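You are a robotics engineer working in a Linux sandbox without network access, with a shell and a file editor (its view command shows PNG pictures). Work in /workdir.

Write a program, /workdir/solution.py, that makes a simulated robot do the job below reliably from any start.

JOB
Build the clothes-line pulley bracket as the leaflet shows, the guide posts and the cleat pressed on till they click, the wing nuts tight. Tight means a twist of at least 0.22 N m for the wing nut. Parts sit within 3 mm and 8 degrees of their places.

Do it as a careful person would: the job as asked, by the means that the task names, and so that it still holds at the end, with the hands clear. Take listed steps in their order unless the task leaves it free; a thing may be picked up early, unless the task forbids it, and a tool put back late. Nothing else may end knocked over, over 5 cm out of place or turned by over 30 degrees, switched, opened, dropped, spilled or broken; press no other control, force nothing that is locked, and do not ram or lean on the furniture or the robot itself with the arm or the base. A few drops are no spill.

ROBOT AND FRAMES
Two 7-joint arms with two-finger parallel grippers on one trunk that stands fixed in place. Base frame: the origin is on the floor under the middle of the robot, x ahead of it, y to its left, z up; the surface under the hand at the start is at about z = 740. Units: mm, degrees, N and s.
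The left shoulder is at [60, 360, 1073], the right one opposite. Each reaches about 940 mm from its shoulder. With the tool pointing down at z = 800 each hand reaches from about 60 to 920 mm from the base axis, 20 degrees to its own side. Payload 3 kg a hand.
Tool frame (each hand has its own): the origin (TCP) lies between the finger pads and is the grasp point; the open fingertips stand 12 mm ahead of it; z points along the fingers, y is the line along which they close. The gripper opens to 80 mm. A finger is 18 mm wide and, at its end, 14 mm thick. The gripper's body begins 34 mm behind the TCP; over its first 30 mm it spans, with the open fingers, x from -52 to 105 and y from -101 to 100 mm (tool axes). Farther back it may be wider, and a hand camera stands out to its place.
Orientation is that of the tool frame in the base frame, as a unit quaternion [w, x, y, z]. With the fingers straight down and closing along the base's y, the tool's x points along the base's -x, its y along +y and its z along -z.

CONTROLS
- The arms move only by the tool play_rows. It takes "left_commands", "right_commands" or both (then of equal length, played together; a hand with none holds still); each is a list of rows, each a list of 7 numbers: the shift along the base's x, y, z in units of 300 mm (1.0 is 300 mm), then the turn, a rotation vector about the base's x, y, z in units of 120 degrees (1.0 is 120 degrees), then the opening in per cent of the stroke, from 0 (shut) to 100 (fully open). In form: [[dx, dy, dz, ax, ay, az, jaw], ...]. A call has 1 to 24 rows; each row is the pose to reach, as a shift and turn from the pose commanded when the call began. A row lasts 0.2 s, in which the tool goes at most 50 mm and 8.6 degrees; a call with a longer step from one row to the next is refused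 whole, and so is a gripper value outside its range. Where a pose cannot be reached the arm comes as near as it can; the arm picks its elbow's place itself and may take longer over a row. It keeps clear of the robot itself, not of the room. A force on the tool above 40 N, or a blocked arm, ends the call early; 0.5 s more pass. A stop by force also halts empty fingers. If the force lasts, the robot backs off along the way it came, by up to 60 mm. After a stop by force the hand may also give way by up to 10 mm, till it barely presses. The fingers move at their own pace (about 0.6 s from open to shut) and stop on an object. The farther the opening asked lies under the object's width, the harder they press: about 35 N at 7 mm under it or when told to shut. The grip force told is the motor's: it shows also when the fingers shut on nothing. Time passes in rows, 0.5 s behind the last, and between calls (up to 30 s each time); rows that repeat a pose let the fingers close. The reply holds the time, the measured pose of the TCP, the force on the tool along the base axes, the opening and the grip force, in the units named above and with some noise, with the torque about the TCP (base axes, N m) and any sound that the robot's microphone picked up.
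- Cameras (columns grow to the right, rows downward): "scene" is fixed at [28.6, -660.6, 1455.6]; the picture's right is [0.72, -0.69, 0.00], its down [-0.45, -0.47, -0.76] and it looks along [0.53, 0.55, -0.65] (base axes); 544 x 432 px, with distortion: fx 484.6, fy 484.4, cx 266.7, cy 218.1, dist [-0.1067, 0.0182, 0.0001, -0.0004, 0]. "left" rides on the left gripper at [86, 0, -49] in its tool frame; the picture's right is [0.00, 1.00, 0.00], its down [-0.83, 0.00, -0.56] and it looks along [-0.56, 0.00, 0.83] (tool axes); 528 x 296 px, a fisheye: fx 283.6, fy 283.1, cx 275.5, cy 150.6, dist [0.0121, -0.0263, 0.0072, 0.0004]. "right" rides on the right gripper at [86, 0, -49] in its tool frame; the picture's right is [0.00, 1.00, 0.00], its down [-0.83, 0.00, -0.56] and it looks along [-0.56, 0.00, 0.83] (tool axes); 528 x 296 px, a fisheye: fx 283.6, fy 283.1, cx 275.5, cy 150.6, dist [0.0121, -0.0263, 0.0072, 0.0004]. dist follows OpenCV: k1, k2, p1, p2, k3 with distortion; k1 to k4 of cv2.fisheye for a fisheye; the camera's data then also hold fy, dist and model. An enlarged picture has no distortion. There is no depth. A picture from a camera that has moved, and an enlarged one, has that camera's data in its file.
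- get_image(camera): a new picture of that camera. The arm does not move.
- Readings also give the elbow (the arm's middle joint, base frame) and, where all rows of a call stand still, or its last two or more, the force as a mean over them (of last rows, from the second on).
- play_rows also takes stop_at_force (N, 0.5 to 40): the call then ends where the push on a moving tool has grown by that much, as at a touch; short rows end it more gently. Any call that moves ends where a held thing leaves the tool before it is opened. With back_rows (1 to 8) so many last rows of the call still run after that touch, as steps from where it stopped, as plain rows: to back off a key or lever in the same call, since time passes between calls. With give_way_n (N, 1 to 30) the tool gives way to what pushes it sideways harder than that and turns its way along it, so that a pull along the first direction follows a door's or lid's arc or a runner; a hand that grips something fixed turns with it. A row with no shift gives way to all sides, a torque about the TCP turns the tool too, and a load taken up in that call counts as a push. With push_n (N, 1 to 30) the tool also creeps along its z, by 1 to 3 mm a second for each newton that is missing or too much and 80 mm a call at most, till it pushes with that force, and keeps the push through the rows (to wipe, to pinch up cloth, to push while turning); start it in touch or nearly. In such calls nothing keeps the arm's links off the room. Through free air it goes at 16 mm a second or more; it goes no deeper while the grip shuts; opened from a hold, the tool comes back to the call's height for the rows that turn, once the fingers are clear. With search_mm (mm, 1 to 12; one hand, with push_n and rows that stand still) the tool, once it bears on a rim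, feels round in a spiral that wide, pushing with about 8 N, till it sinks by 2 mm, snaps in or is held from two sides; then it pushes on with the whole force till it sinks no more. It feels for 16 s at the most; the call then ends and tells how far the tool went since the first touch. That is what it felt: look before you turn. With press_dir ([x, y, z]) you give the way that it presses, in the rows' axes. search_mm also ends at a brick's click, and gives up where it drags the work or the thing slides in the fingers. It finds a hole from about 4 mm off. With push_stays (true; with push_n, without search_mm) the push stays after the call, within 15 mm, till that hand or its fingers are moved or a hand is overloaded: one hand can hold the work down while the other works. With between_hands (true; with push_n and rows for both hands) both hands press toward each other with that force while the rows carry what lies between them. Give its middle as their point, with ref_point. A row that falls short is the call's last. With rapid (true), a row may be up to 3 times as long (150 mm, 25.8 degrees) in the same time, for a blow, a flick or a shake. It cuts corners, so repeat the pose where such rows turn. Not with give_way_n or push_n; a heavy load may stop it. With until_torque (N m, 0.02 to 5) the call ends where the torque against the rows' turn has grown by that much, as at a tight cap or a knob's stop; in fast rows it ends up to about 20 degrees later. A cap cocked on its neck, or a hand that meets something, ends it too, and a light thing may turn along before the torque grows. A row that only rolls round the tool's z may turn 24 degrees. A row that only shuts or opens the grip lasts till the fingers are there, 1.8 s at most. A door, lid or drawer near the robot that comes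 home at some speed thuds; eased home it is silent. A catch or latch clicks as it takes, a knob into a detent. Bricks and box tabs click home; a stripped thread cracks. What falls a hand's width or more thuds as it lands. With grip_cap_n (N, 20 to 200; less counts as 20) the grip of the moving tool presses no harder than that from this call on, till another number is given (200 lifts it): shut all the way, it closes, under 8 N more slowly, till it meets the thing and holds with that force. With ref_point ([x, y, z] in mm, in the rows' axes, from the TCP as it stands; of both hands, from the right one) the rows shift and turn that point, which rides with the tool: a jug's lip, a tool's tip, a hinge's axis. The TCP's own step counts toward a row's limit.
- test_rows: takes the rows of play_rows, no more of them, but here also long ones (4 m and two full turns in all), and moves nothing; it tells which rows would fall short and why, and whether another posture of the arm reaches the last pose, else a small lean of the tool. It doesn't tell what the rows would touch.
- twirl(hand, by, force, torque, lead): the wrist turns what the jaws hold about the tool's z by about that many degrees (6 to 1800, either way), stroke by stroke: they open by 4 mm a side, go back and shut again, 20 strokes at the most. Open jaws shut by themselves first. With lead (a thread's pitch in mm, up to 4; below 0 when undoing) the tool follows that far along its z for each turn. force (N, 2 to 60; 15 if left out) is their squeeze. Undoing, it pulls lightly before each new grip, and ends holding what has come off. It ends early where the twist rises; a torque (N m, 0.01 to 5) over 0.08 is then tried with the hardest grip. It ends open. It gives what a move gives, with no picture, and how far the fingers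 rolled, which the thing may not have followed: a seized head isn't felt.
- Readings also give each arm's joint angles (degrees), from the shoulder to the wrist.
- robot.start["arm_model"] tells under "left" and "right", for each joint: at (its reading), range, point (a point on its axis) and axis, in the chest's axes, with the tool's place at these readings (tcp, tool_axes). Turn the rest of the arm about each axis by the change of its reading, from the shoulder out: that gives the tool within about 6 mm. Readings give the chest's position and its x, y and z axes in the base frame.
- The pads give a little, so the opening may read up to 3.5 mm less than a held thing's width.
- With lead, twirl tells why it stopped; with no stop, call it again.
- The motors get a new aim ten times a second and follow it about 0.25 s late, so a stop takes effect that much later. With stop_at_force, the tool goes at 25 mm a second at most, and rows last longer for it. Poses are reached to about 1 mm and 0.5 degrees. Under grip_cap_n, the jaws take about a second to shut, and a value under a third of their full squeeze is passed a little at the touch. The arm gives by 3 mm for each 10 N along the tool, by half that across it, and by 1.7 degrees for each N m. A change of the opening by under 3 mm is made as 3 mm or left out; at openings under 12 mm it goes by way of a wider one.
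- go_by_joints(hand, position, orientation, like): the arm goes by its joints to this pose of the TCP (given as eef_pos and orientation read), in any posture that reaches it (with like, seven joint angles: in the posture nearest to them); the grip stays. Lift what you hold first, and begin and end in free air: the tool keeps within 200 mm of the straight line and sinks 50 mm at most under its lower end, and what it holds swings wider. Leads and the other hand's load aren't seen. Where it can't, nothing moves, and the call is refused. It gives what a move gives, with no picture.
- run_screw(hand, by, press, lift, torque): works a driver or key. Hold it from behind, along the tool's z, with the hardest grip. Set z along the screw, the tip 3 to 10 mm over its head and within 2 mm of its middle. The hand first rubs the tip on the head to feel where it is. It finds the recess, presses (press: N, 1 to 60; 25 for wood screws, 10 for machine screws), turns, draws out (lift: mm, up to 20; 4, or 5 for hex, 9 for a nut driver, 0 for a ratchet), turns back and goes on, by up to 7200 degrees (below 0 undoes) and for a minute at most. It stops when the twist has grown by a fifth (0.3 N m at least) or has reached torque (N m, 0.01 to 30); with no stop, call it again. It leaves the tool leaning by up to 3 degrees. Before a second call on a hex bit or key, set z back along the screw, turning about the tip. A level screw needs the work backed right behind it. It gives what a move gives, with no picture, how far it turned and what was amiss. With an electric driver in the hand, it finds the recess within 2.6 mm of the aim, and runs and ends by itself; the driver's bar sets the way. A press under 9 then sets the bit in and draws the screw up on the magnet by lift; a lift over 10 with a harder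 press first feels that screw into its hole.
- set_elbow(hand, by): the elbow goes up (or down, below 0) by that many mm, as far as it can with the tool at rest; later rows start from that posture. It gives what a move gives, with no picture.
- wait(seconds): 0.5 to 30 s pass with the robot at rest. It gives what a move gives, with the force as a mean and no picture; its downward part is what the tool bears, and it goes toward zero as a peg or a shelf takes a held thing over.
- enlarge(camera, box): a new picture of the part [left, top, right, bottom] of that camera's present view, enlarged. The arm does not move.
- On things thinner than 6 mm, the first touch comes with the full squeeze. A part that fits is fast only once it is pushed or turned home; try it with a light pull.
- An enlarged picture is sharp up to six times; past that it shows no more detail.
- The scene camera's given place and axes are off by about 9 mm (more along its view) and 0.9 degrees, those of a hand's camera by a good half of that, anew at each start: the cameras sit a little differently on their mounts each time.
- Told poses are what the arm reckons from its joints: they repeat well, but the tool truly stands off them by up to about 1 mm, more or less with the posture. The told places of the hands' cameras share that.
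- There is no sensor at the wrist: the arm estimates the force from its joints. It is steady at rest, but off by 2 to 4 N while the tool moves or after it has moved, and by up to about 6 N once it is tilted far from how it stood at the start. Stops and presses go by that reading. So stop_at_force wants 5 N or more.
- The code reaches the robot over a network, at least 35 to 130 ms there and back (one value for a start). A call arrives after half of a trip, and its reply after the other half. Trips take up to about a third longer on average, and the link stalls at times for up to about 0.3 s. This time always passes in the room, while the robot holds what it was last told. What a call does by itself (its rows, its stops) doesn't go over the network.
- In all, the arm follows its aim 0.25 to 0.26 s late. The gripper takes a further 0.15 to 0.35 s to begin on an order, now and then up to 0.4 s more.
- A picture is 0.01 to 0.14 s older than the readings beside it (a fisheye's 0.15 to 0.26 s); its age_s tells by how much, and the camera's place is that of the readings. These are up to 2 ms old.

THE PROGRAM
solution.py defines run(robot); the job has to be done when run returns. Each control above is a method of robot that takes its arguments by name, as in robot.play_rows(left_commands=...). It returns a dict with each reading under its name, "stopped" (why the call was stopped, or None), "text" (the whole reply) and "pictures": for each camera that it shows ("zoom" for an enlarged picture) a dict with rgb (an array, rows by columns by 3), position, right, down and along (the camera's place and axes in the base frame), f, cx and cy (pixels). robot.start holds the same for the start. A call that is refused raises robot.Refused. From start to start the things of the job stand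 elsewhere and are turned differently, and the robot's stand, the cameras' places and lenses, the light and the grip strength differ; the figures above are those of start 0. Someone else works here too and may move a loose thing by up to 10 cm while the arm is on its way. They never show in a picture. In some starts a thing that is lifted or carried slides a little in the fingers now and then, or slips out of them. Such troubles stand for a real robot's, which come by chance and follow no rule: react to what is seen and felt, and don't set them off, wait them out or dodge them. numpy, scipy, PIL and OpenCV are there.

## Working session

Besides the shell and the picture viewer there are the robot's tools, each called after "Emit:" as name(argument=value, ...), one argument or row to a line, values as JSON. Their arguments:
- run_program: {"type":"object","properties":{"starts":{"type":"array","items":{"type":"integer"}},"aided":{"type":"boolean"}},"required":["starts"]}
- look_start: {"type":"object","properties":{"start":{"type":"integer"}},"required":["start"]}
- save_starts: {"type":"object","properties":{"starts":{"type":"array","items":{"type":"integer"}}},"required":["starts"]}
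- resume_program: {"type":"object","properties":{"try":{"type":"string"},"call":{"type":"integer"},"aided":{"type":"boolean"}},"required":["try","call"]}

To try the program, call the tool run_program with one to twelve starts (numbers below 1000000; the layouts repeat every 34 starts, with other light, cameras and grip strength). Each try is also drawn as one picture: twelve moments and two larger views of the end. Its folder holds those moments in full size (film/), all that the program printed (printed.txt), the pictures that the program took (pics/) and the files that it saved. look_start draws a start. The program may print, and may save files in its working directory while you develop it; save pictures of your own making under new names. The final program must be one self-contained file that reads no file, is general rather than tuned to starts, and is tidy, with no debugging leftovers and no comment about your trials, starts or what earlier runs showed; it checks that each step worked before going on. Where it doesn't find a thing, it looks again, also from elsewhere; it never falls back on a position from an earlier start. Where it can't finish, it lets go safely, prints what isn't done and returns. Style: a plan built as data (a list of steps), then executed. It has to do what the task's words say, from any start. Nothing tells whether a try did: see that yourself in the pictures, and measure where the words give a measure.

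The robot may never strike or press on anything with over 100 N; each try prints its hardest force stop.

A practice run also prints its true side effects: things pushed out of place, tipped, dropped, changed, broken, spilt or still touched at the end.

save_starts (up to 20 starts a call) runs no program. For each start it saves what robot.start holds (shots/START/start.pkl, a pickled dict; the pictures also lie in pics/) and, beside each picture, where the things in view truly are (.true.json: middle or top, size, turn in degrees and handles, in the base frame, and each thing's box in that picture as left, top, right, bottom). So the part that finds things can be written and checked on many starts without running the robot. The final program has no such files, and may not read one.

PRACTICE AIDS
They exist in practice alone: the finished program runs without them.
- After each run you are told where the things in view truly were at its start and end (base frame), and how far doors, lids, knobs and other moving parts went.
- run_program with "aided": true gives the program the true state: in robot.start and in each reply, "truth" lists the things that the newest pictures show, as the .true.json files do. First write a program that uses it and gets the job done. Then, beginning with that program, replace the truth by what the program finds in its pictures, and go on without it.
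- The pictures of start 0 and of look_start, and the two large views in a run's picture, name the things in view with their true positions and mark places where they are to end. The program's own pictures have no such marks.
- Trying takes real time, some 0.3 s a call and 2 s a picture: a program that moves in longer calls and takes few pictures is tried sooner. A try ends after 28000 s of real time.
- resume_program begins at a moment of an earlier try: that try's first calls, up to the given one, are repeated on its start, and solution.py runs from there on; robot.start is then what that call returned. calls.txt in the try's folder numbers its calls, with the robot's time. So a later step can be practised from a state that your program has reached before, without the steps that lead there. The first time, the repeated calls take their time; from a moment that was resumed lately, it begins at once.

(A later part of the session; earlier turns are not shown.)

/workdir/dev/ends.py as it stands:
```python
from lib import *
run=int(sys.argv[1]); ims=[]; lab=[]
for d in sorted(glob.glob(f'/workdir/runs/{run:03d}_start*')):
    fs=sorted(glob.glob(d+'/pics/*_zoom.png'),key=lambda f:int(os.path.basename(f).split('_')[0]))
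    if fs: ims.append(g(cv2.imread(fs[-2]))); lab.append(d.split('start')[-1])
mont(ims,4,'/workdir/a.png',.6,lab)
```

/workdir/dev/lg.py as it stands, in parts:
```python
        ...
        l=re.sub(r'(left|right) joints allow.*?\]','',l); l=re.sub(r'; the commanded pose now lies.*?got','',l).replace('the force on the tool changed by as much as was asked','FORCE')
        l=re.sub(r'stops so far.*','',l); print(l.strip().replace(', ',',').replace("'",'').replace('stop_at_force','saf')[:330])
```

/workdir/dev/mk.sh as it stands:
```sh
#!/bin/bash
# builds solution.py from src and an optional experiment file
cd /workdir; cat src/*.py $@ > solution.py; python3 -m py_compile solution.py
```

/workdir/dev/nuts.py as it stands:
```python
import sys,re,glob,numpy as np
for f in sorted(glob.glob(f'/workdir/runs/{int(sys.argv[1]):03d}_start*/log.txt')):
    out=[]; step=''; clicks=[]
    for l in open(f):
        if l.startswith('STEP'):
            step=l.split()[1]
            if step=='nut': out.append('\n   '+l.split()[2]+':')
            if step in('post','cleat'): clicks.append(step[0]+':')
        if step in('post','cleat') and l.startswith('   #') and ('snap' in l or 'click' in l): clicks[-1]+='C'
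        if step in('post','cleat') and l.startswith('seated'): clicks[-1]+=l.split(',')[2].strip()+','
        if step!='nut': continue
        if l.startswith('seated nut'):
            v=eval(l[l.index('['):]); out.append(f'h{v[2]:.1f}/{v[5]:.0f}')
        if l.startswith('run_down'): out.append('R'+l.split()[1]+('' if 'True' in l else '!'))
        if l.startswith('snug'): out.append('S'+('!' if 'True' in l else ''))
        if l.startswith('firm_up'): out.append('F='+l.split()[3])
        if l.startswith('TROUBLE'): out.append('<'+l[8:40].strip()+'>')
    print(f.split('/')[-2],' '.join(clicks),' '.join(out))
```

Emit:
run_program(
  starts=[238,240,241,242,244,249,250,252,253,254,255,259],
)

```text
start 238: the program ran to its end; ended at 2025 s after 1443 calls; force stops 0; side effects: none; picture: runs/039_start238/film.png
truly, at the start (base frame, mm): pulley bracket arm middle [492.0, -14.0, 771.0], turned -93.0 degrees; keeper bar middle [619.0, 44.0, 758.0], turned -106.0 degrees; flanged bush middle [405.0, -185.0, 751.0], turned -95.0 degrees; line pulley middle [723.0, 162.0, 748.0], turned 140.0 degrees; flanged bush middle [624.0, -189.0, 751.0], turned -86.0 degrees; line pulley middle [337.0, 192.0, 748.0], turned 87.0 degrees; flanged bush middle [797.0, -433.0, 751.0], turned -66.0 degrees; line pulley middle [653.0, 336.0, 748.0], turned -107.0 degrees; flanged bush middle [391.0, -375.0, 751.0], turned -71.0 degrees; line pulley middle [873.0, 294.0, 748.0], turned 84.0 degrees; wing nut middle [663.0, -358.0, 748.0], turned 154.0 degrees; wing nut middle [665.0, -151.0, 748.0], turned -180.0 degrees; wing nut middle [712.0, -240.0, 748.0], turned 169.0 degrees; wing nut middle [527.0, -379.0, 748.0], turned 92.0 degrees; guide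 post middle [459.0, 269.0, 747.0], turned -34.0 degrees; guide post middle [768.0, 360.0, 747.0], turned 127.0 degrees
truly, at the end (base frame, mm): pulley bracket arm middle [490.0, -13.0, 771.0], turned -94.0 degrees; keeper bar middle [489.0, -14.0, 786.0], turned -94.0 degrees; flanged bush middle [498.0, 106.0, 771.0], turned -127.0 degrees; line pulley middle [492.0, 26.0, 771.0], turned 113.0 degrees; flanged bush middle [492.0, 26.0, 771.0], turned -30.0 degrees; line pulley middle [498.0, 106.0, 771.0], turned 101.0 degrees; flanged bush middle [482.0, -134.0, 771.0], turned -24.0 degrees; line pulley middle [487.0, -54.0, 771.0], turned 177.0 degrees; flanged bush middle [487.0, -54.0, 771.0], turned -41.0 degrees; line pulley middle [482.0, -134.0, 771.0], turned 54.0 degrees; wing nut middle [482.0, -134.0, 800.0], turned -133.0 degrees; wing nut middle [498.0, 106.0, 800.0], turned -117.0 degrees; wing nut middle [493.0, 26.0, 800.0], turned -130.0 degrees; wing nut middle [487.0, -54.0, 800.0], turned -133.0 degrees; guide post middle [495.0, 66.0, 771.0], turned -135.0 degrees; guide post middle [490.0, -14.0, 771.0], turned -176.0 degrees
nut at -40 mm: the fingers did not get the nut
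nut at 40 mm: the nut is not where it was
The pulley bracket is built.
1443 2025.4

start 240: the program ran to its end; ended at 2042 s after 1470 calls; force stops 0; side effects: none; picture: runs/039_start240/film.png
truly, at the start (base frame, mm): pulley bracket arm middle [541.0, -72.0, 771.0], turned -87.0 degrees; keeper bar middle [661.0, -22.0, 758.0], turned -91.0 degrees; flanged bush middle [616.0, -339.0, 751.0], turned -158.0 degrees; line pulley middle [481.0, 234.0, 748.0], turned -110.0 degrees; flanged bush middle [402.0, -344.0, 751.0], turned -144.0 degrees; line pulley middle [592.0, 263.0, 748.0], turned 67.0 degrees; flanged bush middle [754.0, 31.0, 751.0], turned 94.0 degrees; line pulley middle [556.0, 383.0, 748.0], turned 118.0 degrees; flanged bush middle [680.0, -320.0, 751.0], turned 14.0 degrees; line pulley middle [849.0, 237.0, 748.0], turned -106.0 degrees; wing nut middle [756.0, -382.0, 748.0], turned 177.0 degrees; wing nut middle [851.0, -326.0, 748.0], turned 73.0 degrees; wing nut middle [746.0, -29.0, 748.0], turned 24.0 degrees; wing nut middle [671.0, -414.0, 748.0], turned -23.0 degrees; guide post middle [607.0, 198.0, 747.0], turned 169.0 degrees; guide post middle [736.0, 310.0, 747.0], turned -114.0 degrees
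truly, at the end (base frame, mm): pulley bracket arm middle [540.0, -72.0, 771.0], turned -89.0 degrees; keeper bar middle [540.0, -73.0, 786.0], turned -89.0 degrees; flanged bush middle [539.0, -33.0, 771.0], turned -99.0 degrees; line pulley middle [537.0, 46.0, 771.0], turned -81.0 degrees; line pulley middle [539.0, -33.0, 771.0], turned 6.0 degrees; flanged bush middle [537.0, 47.0, 771.0], turned 63.0 degrees; line pulley middle [543.0, -194.0, 771.0], turned 41.0 degrees; flanged bush middle [541.0, -113.0, 771.0], turned 72.0 degrees; line pulley middle [541.0, -114.0, 771.0], turned -138.0 degrees; wing nut middle [541.0, -113.0, 800.0], turned 39.0 degrees; wing nut middle [543.0, -193.0, 800.0], turned 31.0 degrees; wing nut middle [537.0, 47.0, 800.0], turned -109.0 degrees; wing nut middle [539.0, -33.0, 800.0], turned 50.0 degrees; guide post middle [538.0, 7.0, 771.0], turned -179.0 degrees; guide post middle [540.0, -73.0, 771.0], turned -47.0 degrees; guide post middle [542.0, -153.0, 771.0], turned -32.0 degrees
post at 80 mm: the fingers did not get the post
The pulley bracket is built.
1470 2041.5

start 241: the program ran to its end; ended at 2216 s after 1582 calls; force stops 0; side effects: none; picture: runs/039_start241/film.png
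truly, at the start (base frame, mm): pulley bracket arm middle [475.0, 138.0, 771.0], turned 94.0 degrees; keeper bar middle [618.0, 110.0, 758.0], turned -105.0 degrees; flanged bush middle [522.0, -150.0, 751.0], turned 107.0 degrees; line pulley middle [827.0, 445.0, 748.0], turned -147.0 degrees; flanged bush middle [759.0, -139.0, 751.0], turned -21.0 degrees; line pulley middle [617.0, 482.0, 748.0], turned -148.0 degrees; flanged bush middle [699.0, 53.0, 751.0], turned -85.0 degrees; line pulley middle [634.0, 333.0, 748.0], turned -165.0 degrees; flanged bush middle [477.0, -174.0, 751.0], turned -174.0 degrees; line pulley middle [427.0, 423.0, 748.0], turned 40.0 degrees; wing nut middle [856.0, -140.0, 748.0], turned -87.0 degrees; wing nut middle [663.0, -129.0, 748.0], turned -145.0 degrees; wing nut middle [579.0, -115.0, 748.0], turned 152.0 degrees; wing nut middle [709.0, -19.0, 748.0], turned 29.0 degrees; guide post middle [542.0, 567.0, 747.0], turned -34.0 degrees; guide post middle [713.0, 312.0, 747.0], turned -28.0 degrees
truly, at the end (base frame, mm): pulley bracket arm middle [476.0, 138.0, 771.0], turned 94.0 degrees; keeper bar middle [477.0, 139.0, 786.0], turned -86.0 degrees; flanged bush middle [485.0, 19.0, 771.0], turned 108.0 degrees; line pulley middle [469.0, 258.0, 771.0], turned 138.0 degrees; flanged bush middle [468.0, 259.0, 771.0], turned 24.0 degrees; line pulley middle [474.0, 178.0, 771.0], turned 122.0 degrees; flanged bush middle [479.0, 99.0, 771.0], turned 34.0 degrees; line pulley middle [485.0, 19.0, 771.0], turned 121.0 degrees; flanged bush middle [474.0, 179.0, 771.0], turned -143.0 degrees; line pulley middle [479.0, 99.0, 771.0], turned -49.0 degrees; wing nut middle [468.0, 258.0, 800.0], turned 73.0 degrees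; wing nut middle [474.0, 179.0, 800.0], turned 64.0 degrees; wing nut middle [484.0, 19.0, 800.0], turned 76.0 degrees; wing nut middle [479.0, 99.0, 800.0], turned -107.0 degrees; guide post middle [476.0, 139.0, 771.0], turned -149.0 degrees; guide post middle [482.0, 59.0, 771.0], turned -60.0 degrees
nut at -40 mm: the nut slipped out
nut at -40 mm: the nut is not on its seat
cleat at 176 mm: the cleat slipped out
cleat at 176 mm: the cleat is not on its seat
The pulley bracket is built.
1582 2215.6

start 242: the program ran to its end; ended at 1876 s after 1364 calls; force stops 0; side effects: none; picture: runs/039_start242/film.png
truly, at the start (base frame, mm): pulley bracket arm middle [595.0, 1.0, 771.0], turned -90.0 degrees; keeper bar middle [685.0, -6.0, 758.0], turned -90.0 degrees; flanged bush middle [845.0, -285.0, 751.0], turned -155.0 degrees; line pulley middle [374.0, 147.0, 748.0], turned -141.0 degrees; flanged bush middle [758.0, -367.0, 751.0], turned 142.0 degrees; line pulley middle [756.0, 134.0, 748.0], turned 133.0 degrees; flanged bush middle [413.0, -88.0, 751.0], turned -145.0 degrees; line pulley middle [756.0, 350.0, 748.0], turned -21.0 degrees; flanged bush middle [787.0, -153.0, 751.0], turned 41.0 degrees; line pulley middle [634.0, 261.0, 748.0], turned 29.0 degrees; wing nut middle [664.0, -346.0, 748.0], turned 18.0 degrees; wing nut middle [510.0, -413.0, 748.0], turned 156.0 degrees; wing nut middle [762.0, -35.0, 748.0], turned -151.0 degrees; wing nut middle [586.0, -297.0, 748.0], turned 30.0 degrees; guide post middle [442.0, 234.0, 747.0], turned -109.0 degrees; guide post middle [844.0, 251.0, 747.0], turned 56.0 degrees
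truly, at the end (base frame, mm): pulley bracket arm middle [602.0, 3.0, 771.0], turned -94.0 degrees; keeper bar middle [602.0, 2.0, 786.0], turned -94.0 degrees; flanged bush middle [594.0, -117.0, 771.0], turned -129.0 degrees; line pulley middle [600.0, -38.0, 771.0], turned -104.0 degrees; flanged bush middle [599.0, -38.0, 771.0], turned -173.0 degrees; line pulley middle [604.0, 43.0, 771.0], turned 67.0 degrees; flanged bush middle [610.0, 122.0, 771.0], turned -149.0 degrees; line pulley middle [594.0, -117.0, 771.0], turned -99.0 degrees; flanged bush middle [605.0, 42.0, 771.0], turned 71.0 degrees; line pulley middle [611.0, 123.0, 771.0], turned -140.0 degrees; wing nut middle [599.0, -38.0, 800.0], turned 41.0 degrees; wing nut middle [594.0, -117.0, 800.0], turned 33.0 degrees; wing nut middle [611.0, 122.0, 800.0], turned -100.0 degrees; wing nut middle [605.0, 42.0, 800.0], turned 47.0 degrees; guide post middle [602.0, 2.0, 771.0], turned 41.0 degrees; guide post middle [597.0, -77.0, 771.0], turned -138.0 degrees
The pulley bracket is built.
1364 1876.2

start 244: the program ran to its end; ended at 1938 s after 1418 calls; force stops 0; side effects: none; picture: runs/039_start244/film.png
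truly, at the start (base frame, mm): pulley bracket arm middle [448.0, 35.0, 771.0], turned -64.0 degrees; keeper bar middle [626.0, 44.0, 758.0], turned -89.0 degrees; flanged bush middle [657.0, -262.0, 751.0], turned 82.0 degrees; line pulley middle [726.0, 401.0, 748.0], turned -18.0 degrees; flanged bush middle [698.0, 56.0, 751.0], turned -127.0 degrees; line pulley middle [529.0, 300.0, 748.0], turned -139.0 degrees; flanged bush middle [695.0, -65.0, 751.0], turned 67.0 degrees; line pulley middle [634.0, 459.0, 748.0], turned 25.0 degrees; flanged bush middle [891.0, -147.0, 751.0], turned -85.0 degrees; line pulley middle [463.0, 469.0, 748.0], turned -155.0 degrees; wing nut middle [722.0, 148.0, 748.0], turned -94.0 degrees; wing nut middle [768.0, -279.0, 748.0], turned -3.0 degrees; wing nut middle [874.0, -249.0, 748.0], turned 5.0 degrees; wing nut middle [598.0, -261.0, 748.0], turned 39.0 degrees; guide post middle [607.0, 239.0, 747.0], turned 4.0 degrees; guide post middle [526.0, 430.0, 747.0], turned -159.0 degrees
truly, at the end (base frame, mm): pulley bracket arm middle [458.0, 24.0, 771.0], turned -65.0 degrees; keeper bar middle [459.0, 23.0, 786.0], turned -65.0 degrees; flanged bush middle [476.0, -13.0, 771.0], turned 125.0 degrees; line pulley middle [476.0, -13.0, 771.0], turned -64.0 degrees; flanged bush middle [408.0, 132.0, 771.0], turned -82.0 degrees; line pulley middle [408.0, 132.0, 771.0], turned -170.0 degrees; flanged bush middle [442.0, 59.0, 771.0], turned 110.0 degrees; line pulley middle [510.0, -86.0, 771.0], turned -36.0 degrees; line pulley middle [442.0, 59.0, 771.0], turned 144.0 degrees; wing nut middle [408.0, 132.0, 800.0], turned -100.0 degrees; wing nut middle [476.0, -13.0, 800.0], turned 65.0 degrees; wing nut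 middle [510.0, -86.0, 800.0], turned 57.0 degrees; wing nut middle [442.0, 59.0, 800.0], turned 65.0 degrees; guide post middle [425.0, 95.0, 771.0], turned -16.0 degrees; guide post middle [493.0, -50.0, 771.0], turned -136.0 degrees; guide post middle [459.0, 23.0, 771.0], turned -166.0 degrees
The pulley bracket is built.
1418 1937.9

start 249: the program ran to its end; ended at 2095 s after 1530 calls; force stops 1, the hardest at 42 N; side effects: none; picture: runs/039_start249/film.png
truly, at the start (base frame, mm): pulley bracket arm middle [645.0, 1.0, 771.0], turned -90.0 degrees; keeper bar middle [748.0, -10.0, 758.0], turned -91.0 degrees; flanged bush middle [742.0, -222.0, 751.0], turned -4.0 degrees; line pulley middle [593.0, 336.0, 748.0], turned 122.0 degrees; flanged bush middle [878.0, -275.0, 751.0], turned -100.0 degrees; line pulley middle [846.0, 270.0, 748.0], turned -128.0 degrees; flanged bush middle [520.0, -371.0, 751.0], turned 41.0 degrees; line pulley middle [941.0, 419.0, 748.0], turned 147.0 degrees; flanged bush middle [729.0, -303.0, 751.0], turned -42.0 degrees; line pulley middle [827.0, 28.0, 748.0], turned 67.0 degrees; wing nut middle [802.0, -341.0, 748.0], turned -38.0 degrees; wing nut middle [502.0, -82.0, 748.0], turned 154.0 degrees; wing nut middle [655.0, -236.0, 748.0], turned 161.0 degrees; wing nut middle [749.0, -362.0, 748.0], turned -71.0 degrees; guide post middle [836.0, 206.0, 747.0], turned -86.0 degrees; guide post middle [546.0, 87.0, 747.0], turned -100.0 degrees
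truly, at the end (base frame, mm): pulley bracket arm middle [654.0, -2.0, 771.0], turned -94.0 degrees; keeper bar middle [653.0, -3.0, 786.0], turned -94.0 degrees; flanged bush middle [662.0, 117.0, 771.0], turned 21.0 degrees; line pulley middle [657.0, 37.0, 771.0], turned 14.0 degrees; flanged bush middle [657.0, 37.0, 771.0], turned -63.0 degrees; line pulley middle [651.0, -43.0, 771.0], turned -161.0 degrees; flanged bush middle [645.0, -122.0, 771.0], turned 81.0 degrees; line pulley middle [645.0, -122.0, 771.0], turned -140.0 degrees; flanged bush middle [651.0, -43.0, 771.0], turned 25.0 degrees; line pulley middle [662.0, 117.0, 771.0], turned 19.0 degrees; wing nut middle [645.0, -123.0, 800.0], turned 34.0 degrees; wing nut middle [662.0, 117.0, 800.0], turned 80.0 degrees; wing nut middle [656.0, 37.0, 800.0], turned 4.0 degrees; wing nut middle [651.0, -43.0, 800.0], turned 38.0 degrees; guide post middle [648.0, -83.0, 771.0], turned -95.0 degrees; guide post middle [654.0, -3.0, 771.0], turned -109.0 degrees
bush at -40 mm: the bush slipped out
The pulley bracket is built.
1530 2094.9

start 250: the program ran to its end; ended at 2025 s after 1446 calls; force stops 0; side effects: none; picture: runs/039_start250/film.png
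truly, at the start (base frame, mm): pulley bracket arm middle [591.0, -31.0, 771.0], turned -94.0 degrees; keeper bar middle [702.0, 19.0, 758.0], turned -90.0 degrees; flanged bush middle [366.0, -126.0, 751.0], turned -52.0 degrees; line pulley middle [771.0, 272.0, 748.0], turned 20.0 degrees; flanged bush middle [639.0, -385.0, 751.0], turned -77.0 degrees; line pulley middle [732.0, 363.0, 748.0], turned 179.0 degrees; flanged bush middle [804.0, -27.0, 751.0], turned -107.0 degrees; line pulley middle [809.0, 414.0, 748.0], turned 66.0 degrees; flanged bush middle [521.0, -339.0, 751.0], turned -124.0 degrees; line pulley middle [514.0, 220.0, 748.0], turned 76.0 degrees; wing nut middle [814.0, -321.0, 748.0], turned 179.0 degrees; wing nut middle [898.0, -390.0, 748.0], turned -90.0 degrees; wing nut middle [765.0, -263.0, 748.0], turned 56.0 degrees; wing nut middle [719.0, -185.0, 748.0], turned -8.0 degrees; guide post middle [760.0, -108.0, 747.0], turned 175.0 degrees; guide post middle [579.0, 204.0, 747.0], turned 116.0 degrees
truly, at the end (base frame, mm): pulley bracket arm middle [584.0, -33.0, 771.0], turned -94.0 degrees; keeper bar middle [584.0, -35.0, 786.0], turned -94.0 degrees; flanged bush middle [587.0, 5.0, 771.0], turned -51.0 degrees; line pulley middle [587.0, 5.0, 771.0], turned -40.0 degrees; flanged bush middle [576.0, -154.0, 771.0], turned -107.0 degrees; line pulley middle [582.0, -75.0, 771.0], turned 105.0 degrees; flanged bush middle [592.0, 85.0, 771.0], turned -106.0 degrees; line pulley middle [576.0, -154.0, 771.0], turned -23.0 degrees; flanged bush middle [582.0, -74.0, 771.0], turned -78.0 degrees; line pulley middle [592.0, 85.0, 771.0], turned 2.0 degrees; wing nut middle [582.0, -74.0, 800.0], turned 46.0 degrees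; wing nut middle [576.0, -154.0, 800.0], turned 50.0 degrees; wing nut middle [587.0, 6.0, 800.0], turned 51.0 degrees; wing nut middle [592.0, 86.0, 800.0], turned 34.0 degrees; guide post middle [584.0, -34.0, 771.0], turned 165.0 degrees; guide post middle [590.0, 46.0, 771.0], turned 15.0 degrees
The pulley bracket is built.
1446 2024.5

start 252: the program ran to its end; ended at 1970 s after 1446 calls; force stops 0; side effects: none; picture: runs/039_start252/film.png
truly, at the start (base frame, mm): pulley bracket arm middle [448.0, 294.0, 771.0], turned -84.0 degrees; keeper bar middle [700.0, 100.0, 758.0], turned -90.0 degrees; flanged bush middle [696.0, -89.0, 751.0], turned -28.0 degrees; line pulley middle [774.0, 160.0, 748.0], turned 100.0 degrees; flanged bush middle [751.0, -87.0, 751.0], turned -112.0 degrees; line pulley middle [729.0, 514.0, 748.0], turned -86.0 degrees; flanged bush middle [480.0, -215.0, 751.0], turned 12.0 degrees; line pulley middle [577.0, 153.0, 748.0], turned 127.0 degrees; flanged bush middle [606.0, 7.0, 751.0], turned -122.0 degrees; line pulley middle [672.0, 320.0, 748.0], turned -5.0 degrees; wing nut middle [813.0, 23.0, 748.0], turned -110.0 degrees; wing nut middle [641.0, -66.0, 748.0], turned 172.0 degrees; wing nut middle [713.0, -186.0, 748.0], turned -116.0 degrees; wing nut middle [787.0, 84.0, 748.0], turned 16.0 degrees; guide post middle [856.0, 360.0, 747.0], turned -122.0 degrees; guide post middle [727.0, 400.0, 747.0], turned -52.0 degrees
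truly, at the end (base frame, mm): pulley bracket arm middle [451.0, 294.0, 771.0], turned -87.0 degrees; keeper bar middle [451.0, 293.0, 786.0], turned -87.0 degrees; flanged bush middle [449.0, 333.0, 771.0], turned -1.0 degrees; line pulley middle [453.0, 253.0, 771.0], turned 43.0 degrees; flanged bush middle [453.0, 253.0, 771.0], turned -70.0 degrees; line pulley middle [457.0, 173.0, 771.0], turned -179.0 degrees; flanged bush middle [457.0, 173.0, 771.0], turned 56.0 degrees; line pulley middle [449.0, 333.0, 771.0], turned 79.0 degrees; flanged bush middle [445.0, 412.0, 771.0], turned -141.0 degrees; line pulley middle [445.0, 413.0, 771.0], turned -93.0 degrees; wing nut middle [453.0, 253.0, 800.0], turned 85.0 degrees; wing nut middle [449.0, 333.0, 800.0], turned 106.0 degrees; wing nut middle [457.0, 173.0, 800.0], turned -25.0 degrees; wing nut middle [445.0, 412.0, 800.0], turned -67.0 degrees; guide post middle [455.0, 213.0, 771.0], turned -93.0 degrees; guide post middle [451.0, 293.0, 771.0], turned -94.0 degrees
pulley at -120 mm: the pulley slipped out
The pulley bracket is built.
1446 1970.1

start 253: the program ran to its end; ended at 2110 s after 1526 calls; force stops 1, the hardest at 44 N; side effects: none; picture: runs/039_start253/film.png
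truly, at the start (base frame, mm): pulley bracket arm middle [420.0, 70.0, 771.0], turned 77.0 degrees; keeper bar middle [658.0, 60.0, 758.0], turned -86.0 degrees; flanged bush middle [750.0, 114.0, 751.0], turned -137.0 degrees; line pulley middle [646.0, 247.0, 748.0], turned -174.0 degrees; flanged bush middle [482.0, -292.0, 751.0], turned 150.0 degrees; line pulley middle [569.0, 202.0, 748.0], turned 162.0 degrees; flanged bush middle [581.0, -274.0, 751.0], turned 178.0 degrees; line pulley middle [415.0, 416.0, 748.0], turned -56.0 degrees; flanged bush middle [527.0, -220.0, 751.0], turned 64.0 degrees; line pulley middle [650.0, 466.0, 748.0], turned -146.0 degrees; wing nut middle [635.0, -282.0, 748.0], turned 39.0 degrees; wing nut middle [571.0, 9.0, 748.0], turned -24.0 degrees; wing nut middle [672.0, -168.0, 748.0], turned 141.0 degrees; wing nut middle [739.0, -288.0, 748.0], turned -167.0 degrees; guide post middle [611.0, 347.0, 747.0], turned 64.0 degrees; guide post middle [552.0, 58.0, 747.0], turned -49.0 degrees
truly, at the end (base frame, mm): pulley bracket arm middle [419.0, 73.0, 771.0], turned 76.0 degrees; keeper bar middle [419.0, 74.0, 786.0], turned -104.0 degrees; flanged bush middle [429.0, 112.0, 771.0], turned -179.0 degrees; line pulley middle [410.0, 35.0, 771.0], turned 133.0 degrees; flanged bush middle [410.0, 34.0, 771.0], turned -179.0 degrees; line pulley middle [391.0, -44.0, 771.0], turned 86.0 degrees; flanged bush middle [448.0, 190.0, 771.0], turned -137.0 degrees; line pulley middle [428.0, 112.0, 771.0], turned -163.0 degrees; flanged bush middle [390.0, -43.0, 771.0], turned 82.0 degrees; line pulley middle [448.0, 190.0, 771.0], turned 108.0 degrees; wing nut middle [409.0, 35.0, 800.0], turned 62.0 degrees;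 wing nut middle [448.0, 190.0, 800.0], turned 73.0 degrees; wing nut middle [390.0, -43.0, 800.0], turned 55.0 degrees; wing nut middle [429.0, 112.0, 800.0], turned 66.0 degrees; guide post middle [438.0, 151.0, 771.0], turned -33.0 degrees; guide post middle [400.0, -4.0, 771.0], turned -179.0 degrees
post at 80 mm: the post slipped out
nut at -120 mm: the nut slipped out
The pulley bracket is built.
1526 2109.6

start 254: the program ran to its end; ended at 1950 s after 1439 calls; force stops 0; side effects: none; picture: runs/039_start254/film.png
truly, at the start (base frame, mm): pulley bracket arm middle [555.0, 7.0, 771.0], turned -91.0 degrees; keeper bar middle [650.0, 0.0, 758.0], turned -90.0 degrees; flanged bush middle [418.0, -354.0, 751.0], turned -154.0 degrees; line pulley middle [757.0, 337.0, 748.0], turned 128.0 degrees; flanged bush middle [591.0, -385.0, 751.0], turned -40.0 degrees; line pulley middle [472.0, 417.0, 748.0], turned 155.0 degrees; flanged bush middle [709.0, -256.0, 751.0], turned 126.0 degrees; line pulley middle [892.0, 276.0, 748.0], turned 157.0 degrees; flanged bush middle [590.0, -323.0, 751.0], turned 80.0 degrees; line pulley middle [640.0, 315.0, 748.0], turned 66.0 degrees; wing nut middle [714.0, -195.0, 748.0], turned -124.0 degrees; wing nut middle [501.0, -289.0, 748.0], turned 138.0 degrees; wing nut middle [844.0, -384.0, 748.0], turned 73.0 degrees; wing nut middle [736.0, -58.0, 748.0], turned 124.0 degrees; guide post middle [687.0, 242.0, 747.0], turned 91.0 degrees; guide post middle [433.0, 217.0, 747.0], turned 23.0 degrees
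truly, at the end (base frame, mm): pulley bracket arm middle [553.0, 9.0, 771.0], turned -91.0 degrees; keeper bar middle [553.0, 8.0, 786.0], turned -91.0 degrees; flanged bush middle [553.0, 48.0, 771.0], turned -102.0 degrees; line pulley middle [554.0, 48.0, 771.0], turned 54.0 degrees; flanged bush middle [551.0, -112.0, 771.0], turned -67.0 degrees; line pulley middle [552.0, -32.0, 771.0], turned 88.0 degrees; flanged bush middle [553.0, -32.0, 771.0], turned 156.0 degrees; line pulley middle [551.0, -112.0, 771.0], turned -52.0 degrees; flanged bush middle [555.0, 128.0, 771.0], turned 96.0 degrees; line pulley middle [556.0, 128.0, 771.0], turned -9.0 degrees; wing nut middle [554.0, 48.0, 800.0], turned 75.0 degrees; wing nut middle [553.0, -32.0, 800.0], turned 49.0 degrees; wing nut middle [551.0, -112.0, 800.0], turned 42.0 degrees; wing nut middle [555.0, 128.0, 800.0], turned 65.0 degrees; guide post middle [552.0, -72.0, 771.0], turned -90.0 degrees; guide post middle [554.0, 88.0, 771.0], turned 31.0 degrees
The pulley bracket is built.
1439 1949.5

start 255: the program ran to its end; ended at 1990 s after 1496 calls; force stops 1, the hardest at 40 N; side effects: none; picture: runs/039_start255/film.png
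truly, at the start (base frame, mm): pulley bracket arm middle [489.0, -57.0, 771.0], turned 93.0 degrees; keeper bar middle [603.0, 24.0, 758.0], turned -93.0 degrees; flanged bush middle [687.0, -320.0, 751.0], turned -79.0 degrees; line pulley middle [715.0, 180.0, 748.0], turned 156.0 degrees; flanged bush middle [610.0, -352.0, 751.0], turned 150.0 degrees; line pulley middle [660.0, 319.0, 748.0], turned 36.0 degrees; flanged bush middle [361.0, -327.0, 751.0], turned 88.0 degrees; line pulley middle [509.0, 233.0, 748.0], turned -160.0 degrees; flanged bush middle [702.0, -227.0, 751.0], turned -11.0 degrees; line pulley middle [767.0, 301.0, 748.0], turned -92.0 degrees; wing nut middle [729.0, -147.0, 748.0], turned -79.0 degrees; wing nut middle [680.0, -53.0, 748.0], turned 17.0 degrees; wing nut middle [666.0, -110.0, 748.0], turned 124.0 degrees; wing nut middle [589.0, -217.0, 748.0], turned -47.0 degrees; guide post middle [867.0, 258.0, 747.0], turned -45.0 degrees; guide post middle [698.0, 81.0, 747.0], turned -139.0 degrees
truly, at the end (base frame, mm): pulley bracket arm middle [488.0, -58.0, 771.0], turned 89.0 degrees; keeper bar middle [488.0, -57.0, 786.0], turned -91.0 degrees; flanged bush middle [489.0, 62.0, 771.0], turned -19.0 degrees; line pulley middle [488.0, -97.0, 771.0], turned 92.0 degrees; flanged bush middle [488.0, -18.0, 771.0], turned -156.0 degrees; line pulley middle [488.0, -18.0, 771.0], turned -42.0 degrees; line pulley middle [487.0, -178.0, 771.0], turned 137.0 degrees; flanged bush middle [488.0, -97.0, 771.0], turned 30.0 degrees; line pulley middle [489.0, 63.0, 771.0], turned -171.0 degrees; wing nut middle [488.0, -17.0, 800.0], turned -131.0 degrees; wing nut middle [489.0, 63.0, 800.0], turned -126.0 degrees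; wing nut middle [487.0, -97.0, 800.0], turned -134.0 degrees; wing nut middle [486.0, -177.0, 800.0], turned -126.0 degrees; guide post middle [488.0, 23.0, 771.0], turned -154.0 degrees; guide post middle [487.0, -137.0, 771.0], turned -152.0 degrees; guide post middle [488.0, -57.0, 771.0], turned -154.0 degrees
post at 80 mm: the fingers did not get the post
The pulley bracket is built.
1496 1989.5

start 259: the program ran to its end; ended at 1989 s after 1403 calls; force stops 0; side effects: none; picture: runs/039_start259/film.png
truly, at the start (base frame, mm): pulley bracket arm middle [577.0, -72.0, 771.0], turned -86.0 degrees; keeper bar middle [682.0, -20.0, 758.0], turned -91.0 degrees; flanged bush middle [666.0, -375.0, 751.0], turned 56.0 degrees; line pulley middle [748.0, 223.0, 748.0], turned 46.0 degrees; flanged bush middle [759.0, -241.0, 751.0], turned -83.0 degrees; line pulley middle [761.0, -36.0, 748.0], turned 177.0 degrees; flanged bush middle [689.0, -224.0, 751.0], turned 132.0 degrees; line pulley middle [762.0, 346.0, 748.0], turned 1.0 degrees; flanged bush middle [445.0, -428.0, 751.0], turned 15.0 degrees; line pulley middle [871.0, 331.0, 748.0], turned 98.0 degrees; wing nut middle [771.0, -149.0, 748.0], turned -159.0 degrees; wing nut middle [575.0, -345.0, 748.0], turned -32.0 degrees; wing nut middle [732.0, -423.0, 748.0], turned -2.0 degrees; wing nut middle [826.0, -320.0, 748.0], turned -140.0 degrees; guide post middle [507.0, 159.0, 747.0], turned -176.0 degrees; guide post middle [695.0, 308.0, 747.0], turned 130.0 degrees
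truly, at the end (base frame, mm): pulley bracket arm middle [577.0, -70.0, 771.0], turned -87.0 degrees; keeper bar middle [577.0, -71.0, 786.0], turned -88.0 degrees; flanged bush middle [583.0, -191.0, 771.0], turned 116.0 degrees; line pulley middle [575.0, -30.0, 771.0], turned -14.0 degrees; flanged bush middle [575.0, -30.0, 771.0], turned -40.0 degrees; line pulley middle [572.0, 49.0, 771.0], turned -124.0 degrees; flanged bush middle [572.0, 50.0, 771.0], turned 176.0 degrees; line pulley middle [579.0, -110.0, 771.0], turned -87.0 degrees; flanged bush middle [579.0, -110.0, 771.0], turned 93.0 degrees; line pulley middle [583.0, -191.0, 771.0], turned 23.0 degrees; wing nut middle [572.0, 49.0, 800.0], turned -107.0 degrees; wing nut middle [575.0, -31.0, 800.0], turned 47.0 degrees; wing nut middle [583.0, -191.0, 800.0], turned 34.0 degrees; wing nut middle [579.0, -111.0, 800.0], turned 39.0 degrees; guide post middle [574.0, 9.0, 771.0], turned -136.0 degrees; guide post middle [581.0, -151.0, 771.0], turned -149.0 degrees
The pulley bracket is built.
1403 1989.4
```

```bash
cd /workdir/dev; python3 ends.py 39 2>&1 | tail -3; python3 nuts.py 039 > /tmp/n.txt 2>&1; grep '^039' /tmp/n.txt | cut -c1-120; grep -A4 'start249\|start252' /tmp/n.txt | cut -c1-150; cd ../runs; for d in 039*; do echo -n "$d: snaps $(grep -c snap $d/log.txt) "; awk '/^firm_up/{t=t (t?">":"") $4} /^STEP/{if(t)printf "%s ",t; t=""} END{print t}' $d/log.txt; done; grep -h "its limit\|crack" 039*/log.txt | cut -c1-200; grep -A14 'TROUBLE.*slipped' 039_start253/log.txt | grep -c .; grep -h '^seated' 039_start241/log.txt | awk '$3<0.65{print $2,$3}' | tr '\n' ' '
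```

```text
039_start238 p:1.7,C0.3, p:1.7,C0.3, p:1.8,C0.5, c:1.9,C0.7, 
039_start240 p:1.3,C0.5, p:1.6,C0.5, p: p:1.7,C0.4, c:1.8,C0.5, 
039_start241 p:1.6,C0.5, p:2.0,C0.5, p:1.8,C0.5, c:-0.6,8.8,0.7, c:2.2,C0.5, 
039_start242 p:1.7,C0.4, p:1.5,C0.3, p:1.8,C0.7, c:1.8,C0.5, 
039_start244 p:1.9,C0.4, p:1.7,C0.6, p:1.9,C0.9, c:1.5,C0.1, 
039_start249 p:1.4,C0.2, p:1.6,C0.2, p:1.9,C0.3, c:1.3,C-0.1, 
039_start250 p:1.4,C0.0, p:1.7,C0.6, p:1.5,C0.5, c:1.8,C0.5, 
039_start252 p:1.6,C0.4, p:C0.5, p:1.5,C0.0, c:1.6,C0.5, 
039_start253 p:1.3,C0.4, p:1.6,C0.3, p: p:C0.4, c:1.9,C0.5, 
039_start254 p:1.3,C0.4, p:1.4,C0.3, p:1.7,C0.5, c:1.7,C0.5, 
039_start255 p:1.8,C0.5, p:1.5,C0.4, p: p:1.6,C0.4, c:1.3,C-0.2, 
039_start259 p:1.5,C0.4, p:C0.1, p:1.8,C0.4, c:1.6,C0.3, 
039_start249 p:1.4,C0.2, p:1.6,C0.2, p:1.9,C0.3, c:1.3,C-0.1, 
   -120.0: h7.1/38 R5 h4.2/161 R5 h0.8/164 S h0.8/148 S! h0.0/18 F=0.68 h0.0/173 
   -40.0: h7.0/4 R5 h4.3/126 R5 h1.2/132 S h0.6/115 S! h-0.0/124 F=0.50 h0.1/98 
   40.0: h7.0/-2 R5 h4.3/121 R5 h1.2/128 S h0.6/109 S! h0.3/157 F=0.56 h0.2/132 
   120.0: h7.4/173 R5 h4.8/115 R5 h1.5/122 S h1.1/111 S! h0.0/152 F=0.56 h0.3/128
--
039_start252 p:1.6,C0.4, p:C0.5, p:1.5,C0.0, c:1.6,C0.5, 
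   -120.0: h7.1/62 R5 h4.4/5 R5 h1.3/12 S h0.8/1 S! h0.3/39 F=0.50 h0.3/25 F=0.64 h0.5/20 
   -40.0: h6.9/50 R5 h4.2/172 R5 h1.2/-1 S h0.7/168 S! h0.3/39 F=0.55 h0.4/12 
   40.0: h7.1/39 R5 h4.2/156 R5 h1.0/162 S h0.2/150 S! h0.3/18 F=0.43 h-0.1/172 
   120.0: h7.5/15 R5 h4.8/137 R5 h1.5/144 S h1.0/132 S h0.4/129 S! h0.5/86 F=0.46 h0.1/61
039_start238: snaps 4 0.63 0.60 0.53 0.62 
039_start240: snaps 4 0.47 0.62 0.72 0.66 
039_start241: snaps 4 0.65 0.63 0.47 0.63 
039_start242: snaps 4 0.56 0.44 0.54 0.44 
039_start244: snaps 4 0.66 0.61 0.58 0.54 
039_start249: snaps 4 0.68 0.50 0.56 0.56 
039_start250: snaps 4 0.62 0.54 0.50>0.71 0.57 
039_start252: snaps 4 0.50>0.64 0.55 0.43 0.46 
039_start253: snaps 4 0.65 0.51 0.64 0.71 
039_start254: snaps 4 0.54 0.59 0.49 0.65 
039_start255: snaps 4 0.52 0.58 0.52 0.55 
039_start259: snaps 4 0.56 0.62 0.60 0.64 
   #100 124.7 r play3  p=[647.5, 79.2, 794.4] F=[-0.7, -1.3, 7.8] M=0.1 w=0.0 g=24.5 stopped in row 3 (right hand): the force on the tool passed its limit at 42 N (the readings are from after the stop
   #1519 2099.8 r play3  p=[461.5, 246.0, 799.0] F=[-3.2, 1.3, 4.0] M=-0.12 w=0.3 g=1.4 stopped in row 2 (right hand): the force on the tool passed its limit at 44 N (the readings are from after the s
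   #553 688.3 l play13 {'stop_at_force': 7} p=[487.9, -52.9, 789.3] F=[0.4, -1.0, -1.0] M=-0.04 w=24.6 g=44.3 stopped in row 13 (left hand): the force on the tool passed its limit at 40 N (the reading
31
nut 0.28 nut 0.27 nut 0.30 cleat 0.25 cleat 0.33 cleat 0.18 
```

View /workdir/a.png

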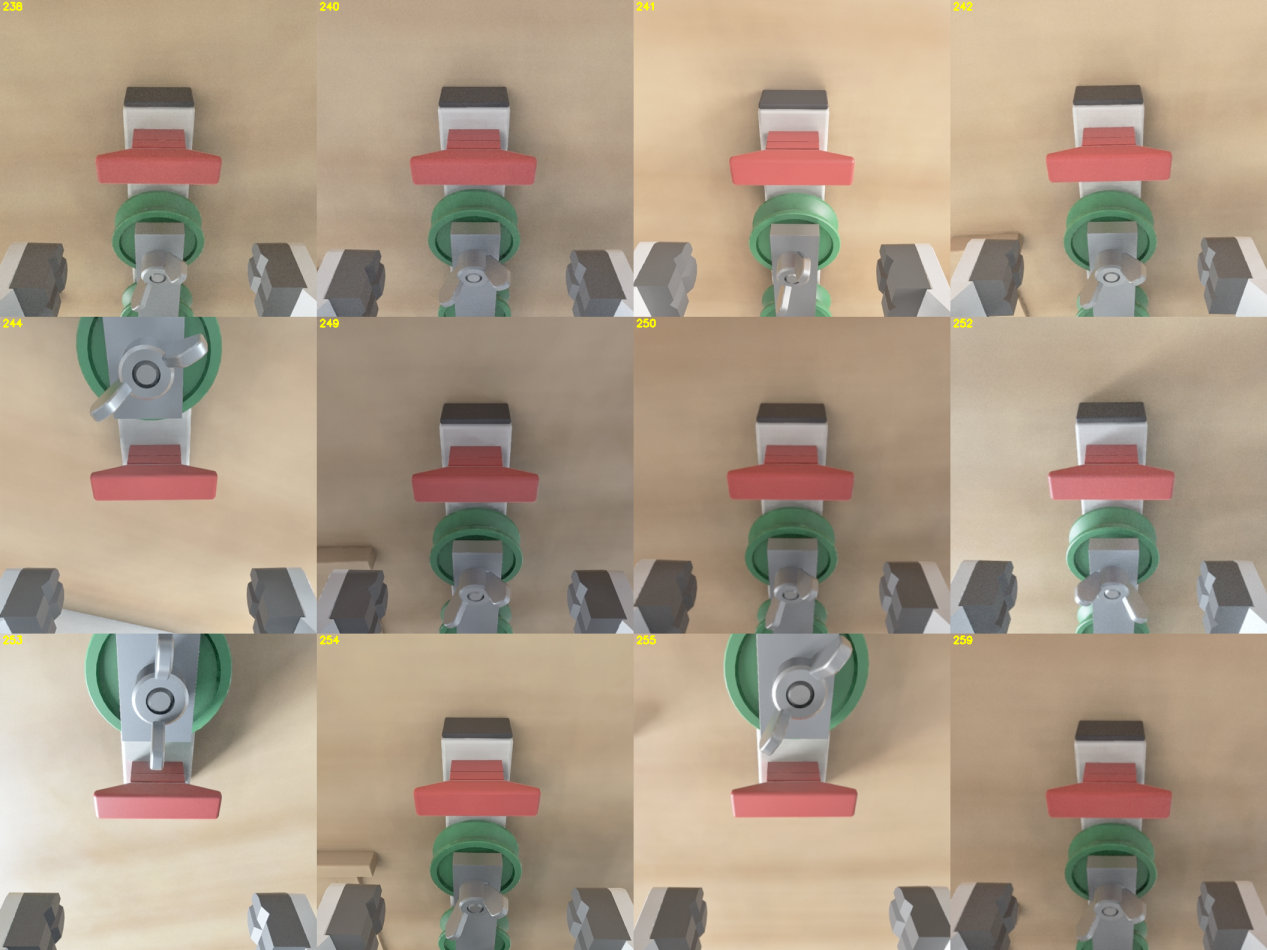

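```bash
cd /workdir/runs; for x in "252 120.0" "252 40.0" "249 -40.0"; do set -- $x; echo "== $x"; awk -v k="$2" '/^STEP/{on=($2=="nut"&&$3==k)} on&&/^twist/{printf "%s ",$2} on&&/^(snug|firm_up)/{print "<"$0">"}' 039_start$1/log.txt | cut -c1-260; awk -v k="$2" '/^STEP/{on=($2=="nut"&&$3==k)} on&&/^(insert|in_hand)/{print} on&&/until_torque/{print; exit}' 039_start$1/log.txt | sed 's/stops so far.*//' | cut -c1-200; done
```

```text
== 252 120.0
0.20 -0.11 -0.09 -0.11 -0.04 -0.03 -0.08 -0.00 -0.02 -0.01 -0.02 -0.16 -0.07 -0.07 -0.10 -0.11 -0.10 -0.14 -0.09 <snug False>
-0.06 -0.05 -0.05 0.09 -0.06 -0.03 -0.06 0.01 -0.05 0.01 0.08 0.05 -0.06 0.06 -0.07 0.01 -0.04 -0.10 <snug False>
0.00 0.01 0.06 0.12 0.32 0.36 0.54 <snug True>
0.04 0.07 0.13 0.40 0.47 0.58 0.57 0.75 0.60 0.74 0.69 0.46 0.71 0.46 <firm_up 26 lasting 0.46>
in_hand nut 0.89 [-0.2, -0.9, -0.1, -0.0, -0.3, 0.1]
in_hand nut 0.75 [-0.1, -1.0, -0.0, 0.0, -0.1, 0.1]
insert foot above seat 10.3
   #1213 1658.0 r play9 {'until_torque': 0.42} p=[460.5, 172.6, 816.0] F=[-1.0, -4.2, 1.2] M=0.21 w=38.5 g=45.5  
== 252 40.0
0.08 0.02 -0.07 -0.01 0.03 -0.06 0.05 -0.11 0.08 -0.02 0.03 -0.06 0.03 -0.04 0.01 -0.06 -0.01 0.03 0.06 <snug False>
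-0.00 -0.06 0.05 -0.04 -0.13 0.03 -0.06 0.05 -0.04 -0.03 0.11 0.18 0.29 0.30 0.32 0.49 0.52 <snug True>
0.08 -0.10 -0.08 0.33 0.45 0.44 0.56 0.60 0.63 0.69 0.79 0.76 0.77 0.43 <firm_up 26 lasting 0.43>
in_hand nut 0.89 [0.6, 0.5, 0.1, 0.0, 1.0, -0.1]
in_hand nut 0.94 [0.3, 0.3, 0.1, 0.0, 0.5, -0.1]
insert foot above seat 7.6
   #1013 1378.0 l play9 {'until_torque': 0.42} p=[451.7, 250.5, 815.8] F=[2.0, 2.4, 3.3] M=0.2 w=38.5 g=45.4  
== 249 -40.0
0.13 0.14 -0.03 0.08 0.11 0.06 -0.02 -0.05 0.01 0.07 0.02 0.09 0.07 0.15 0.06 -0.01 -0.02 -0.07 0.00 -0.02 <snug False>
-0.11 0.11 0.10 0.12 0.17 0.11 0.14 0.16 0.17 0.17 0.12 0.15 0.15 0.14 0.20 0.16 0.10 0.06 0.11 0.05 0.37 0.32 0.43 <snug True>
0.10 -0.05 0.02 0.26 0.23 0.29 0.43 0.41 0.40 0.50 0.65 0.63 0.69 0.50 <firm_up 26 lasting 0.50>
in_hand nut 0.92 [-1.3, 0.1, -0.3, 0.0, -2.0, -0.1]
in_hand nut 0.98 [-1.1, -0.0, -0.2, 0.0, -1.4, -0.1]
insert foot above seat 9.2
   #866 1182.2 r play9 {'until_torque': 0.42} p=[654.7, 34.0, 816.3] F=[-0.6, -0.8, -0.6] M=0.04 w=38.5 g=34.5  
```

```bash
cd /workdir; bash dev/mk.sh; wc -l solution.py; python3 -m pyflakes solution.py 2>&1 | head -5; python3 - <<'E'
import ast,re,collections
src=open('/workdir/solution.py').read(); t=ast.parse(src)
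words=collections.Counter(re.findall(r'[A-Za-z_]\w*',src))
names=[n.name for n in ast.walk(t) if isinstance(n,(ast.FunctionDef,ast.ClassDef))]+[a.asname or a.name for n in ast.walk(t) if isinstance(n,(ast.Import,ast.ImportFrom)) for a in n.names]
names+=[x.id for n in ast.walk(t) if isinstance(n,ast.Assign) for tg in n.targets for x in ast.walk(tg) if isinstance(x,ast.Name)]
names+=[x.attr for n in ast.walk(t) if isinstance(n,ast.Assign) for tg in n.targets for x in ast.walk(tg) if isinstance(x,ast.Attribute)]
print('unused:',sorted({n for n in names if words[n]<2}))
print('max line',max(map(len,src.splitlines())))
E
grep -nE 'open\(|pickle|truth|sleep|TODO|note\(|print\(' solution.py | cut -c1-140; grep -nE '#' solution.py | grep -v -- '-----' | cut -c1-150; sed -n 1,18p solution.py; cp solution.py dev/final_candidate.py
```

```text
2020 solution.py
python3.13: No module named pyflakes
unused: ['__str__']
max line 120
922:        self._note(start)
931:    def _note(self, reply):
944:            return self._note(getattr(self.robot, name)(**arguments))
1699:                print(f"While clearing away: {trouble}")
1981:            print(f"{step}: the {step.name} slipped out")
2011:            print(f"{step}: {trouble}")
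2020:    print("The pulley bracket is built." if done else "Not done: " + ", ".join(undone))
30:MISHAPS = (Trouble, ValueError, cv2.error)      # the last two come from fitting to a picture that shows nothing
259:# The bracket's frame: origin on the table under the middle peg, x toward the free end.
293:# Between the fingers, only the finer rims and the seam tell a lean from a shift.
305:    rests: tuple            # turns from upright in which it can lie still
306:    widths: tuple           # between the pads along its x, y and z; None where it cannot be gripped
308:    waists: tuple           # where along z the pads take it: upright, lying and upside down
309:    steady: float           # it rights itself when let go at this lean
310:    likeness: float         # the least merit with which a close look counts as showing it
349:    x: float            # along the bracket
350:    z: float            # height of the part's foot when it is home
351:    top: float          # height of what it has to pass over
352:    entry: float        # height at which it meets what holds it
353:    bite: float         # it is surely on when it has sunk this much further
908:STIFFNESS = 2.6         # N for each mm that the hand is told to go past what it meets
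909:TWIST_GIVE = 1.7        # degrees for each N m
926:        self.barred = []        # poses to which the robot found no way
1038:        self.berth = None       # where the bracket stood at first
1213:    width: float            # between the pads when they hold it as planned
1214:    span: float             # the most that can be between them
1215:    opening: int            # on the way down
1216:    held: np.ndarray        # the part's pose in the tool's frame
1217:    taken: np.ndarray       # the same when the fingers shut
1344:PAD_PLAY = 4.5          # mm by which the opening may read less than the held part is wide
1354:        self.source = None      # where the held part was taken
1704:PITCH = 1.25            # of the studs' thread
1705:WING_LEAD = 25.0        # degrees by which the wings stand off the pads' faces when the hub is gripped
1706:WING_SLACK = 10.0       # degrees of roll that are lost before the wings follow
1707:FINAL_TURN = 26.0       # degrees on from where the nut is felt to bear
1708:LASTING_TWIST = 0.30    # N m; the 0.22 asked for, and a margin for the reading
1709:NUT_OPENING = 50.0      # clears the wings
1710:BEAR_DOWN = 3.0         # mm, for about 7 N
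"""Builds the clothes-line pulley bracket.

PLAN lists the steps in the leaflet's order. Parts are found by fitting their outlines to pictures from the hands'
cameras, stood upright on the table where need be, and felt onto their seats. Each step is checked by sight, and
by click or twist, before the next one begins.
"""
import math
from dataclasses import dataclass, replace
from functools import cached_property, lru_cache
from typing import Callable

import cv2
import numpy as np
from scipy.optimize import least_squares
from scipy.spatial import ConvexHull
from scipy.spatial.transform import Rotation

TABLE = 740.0
```

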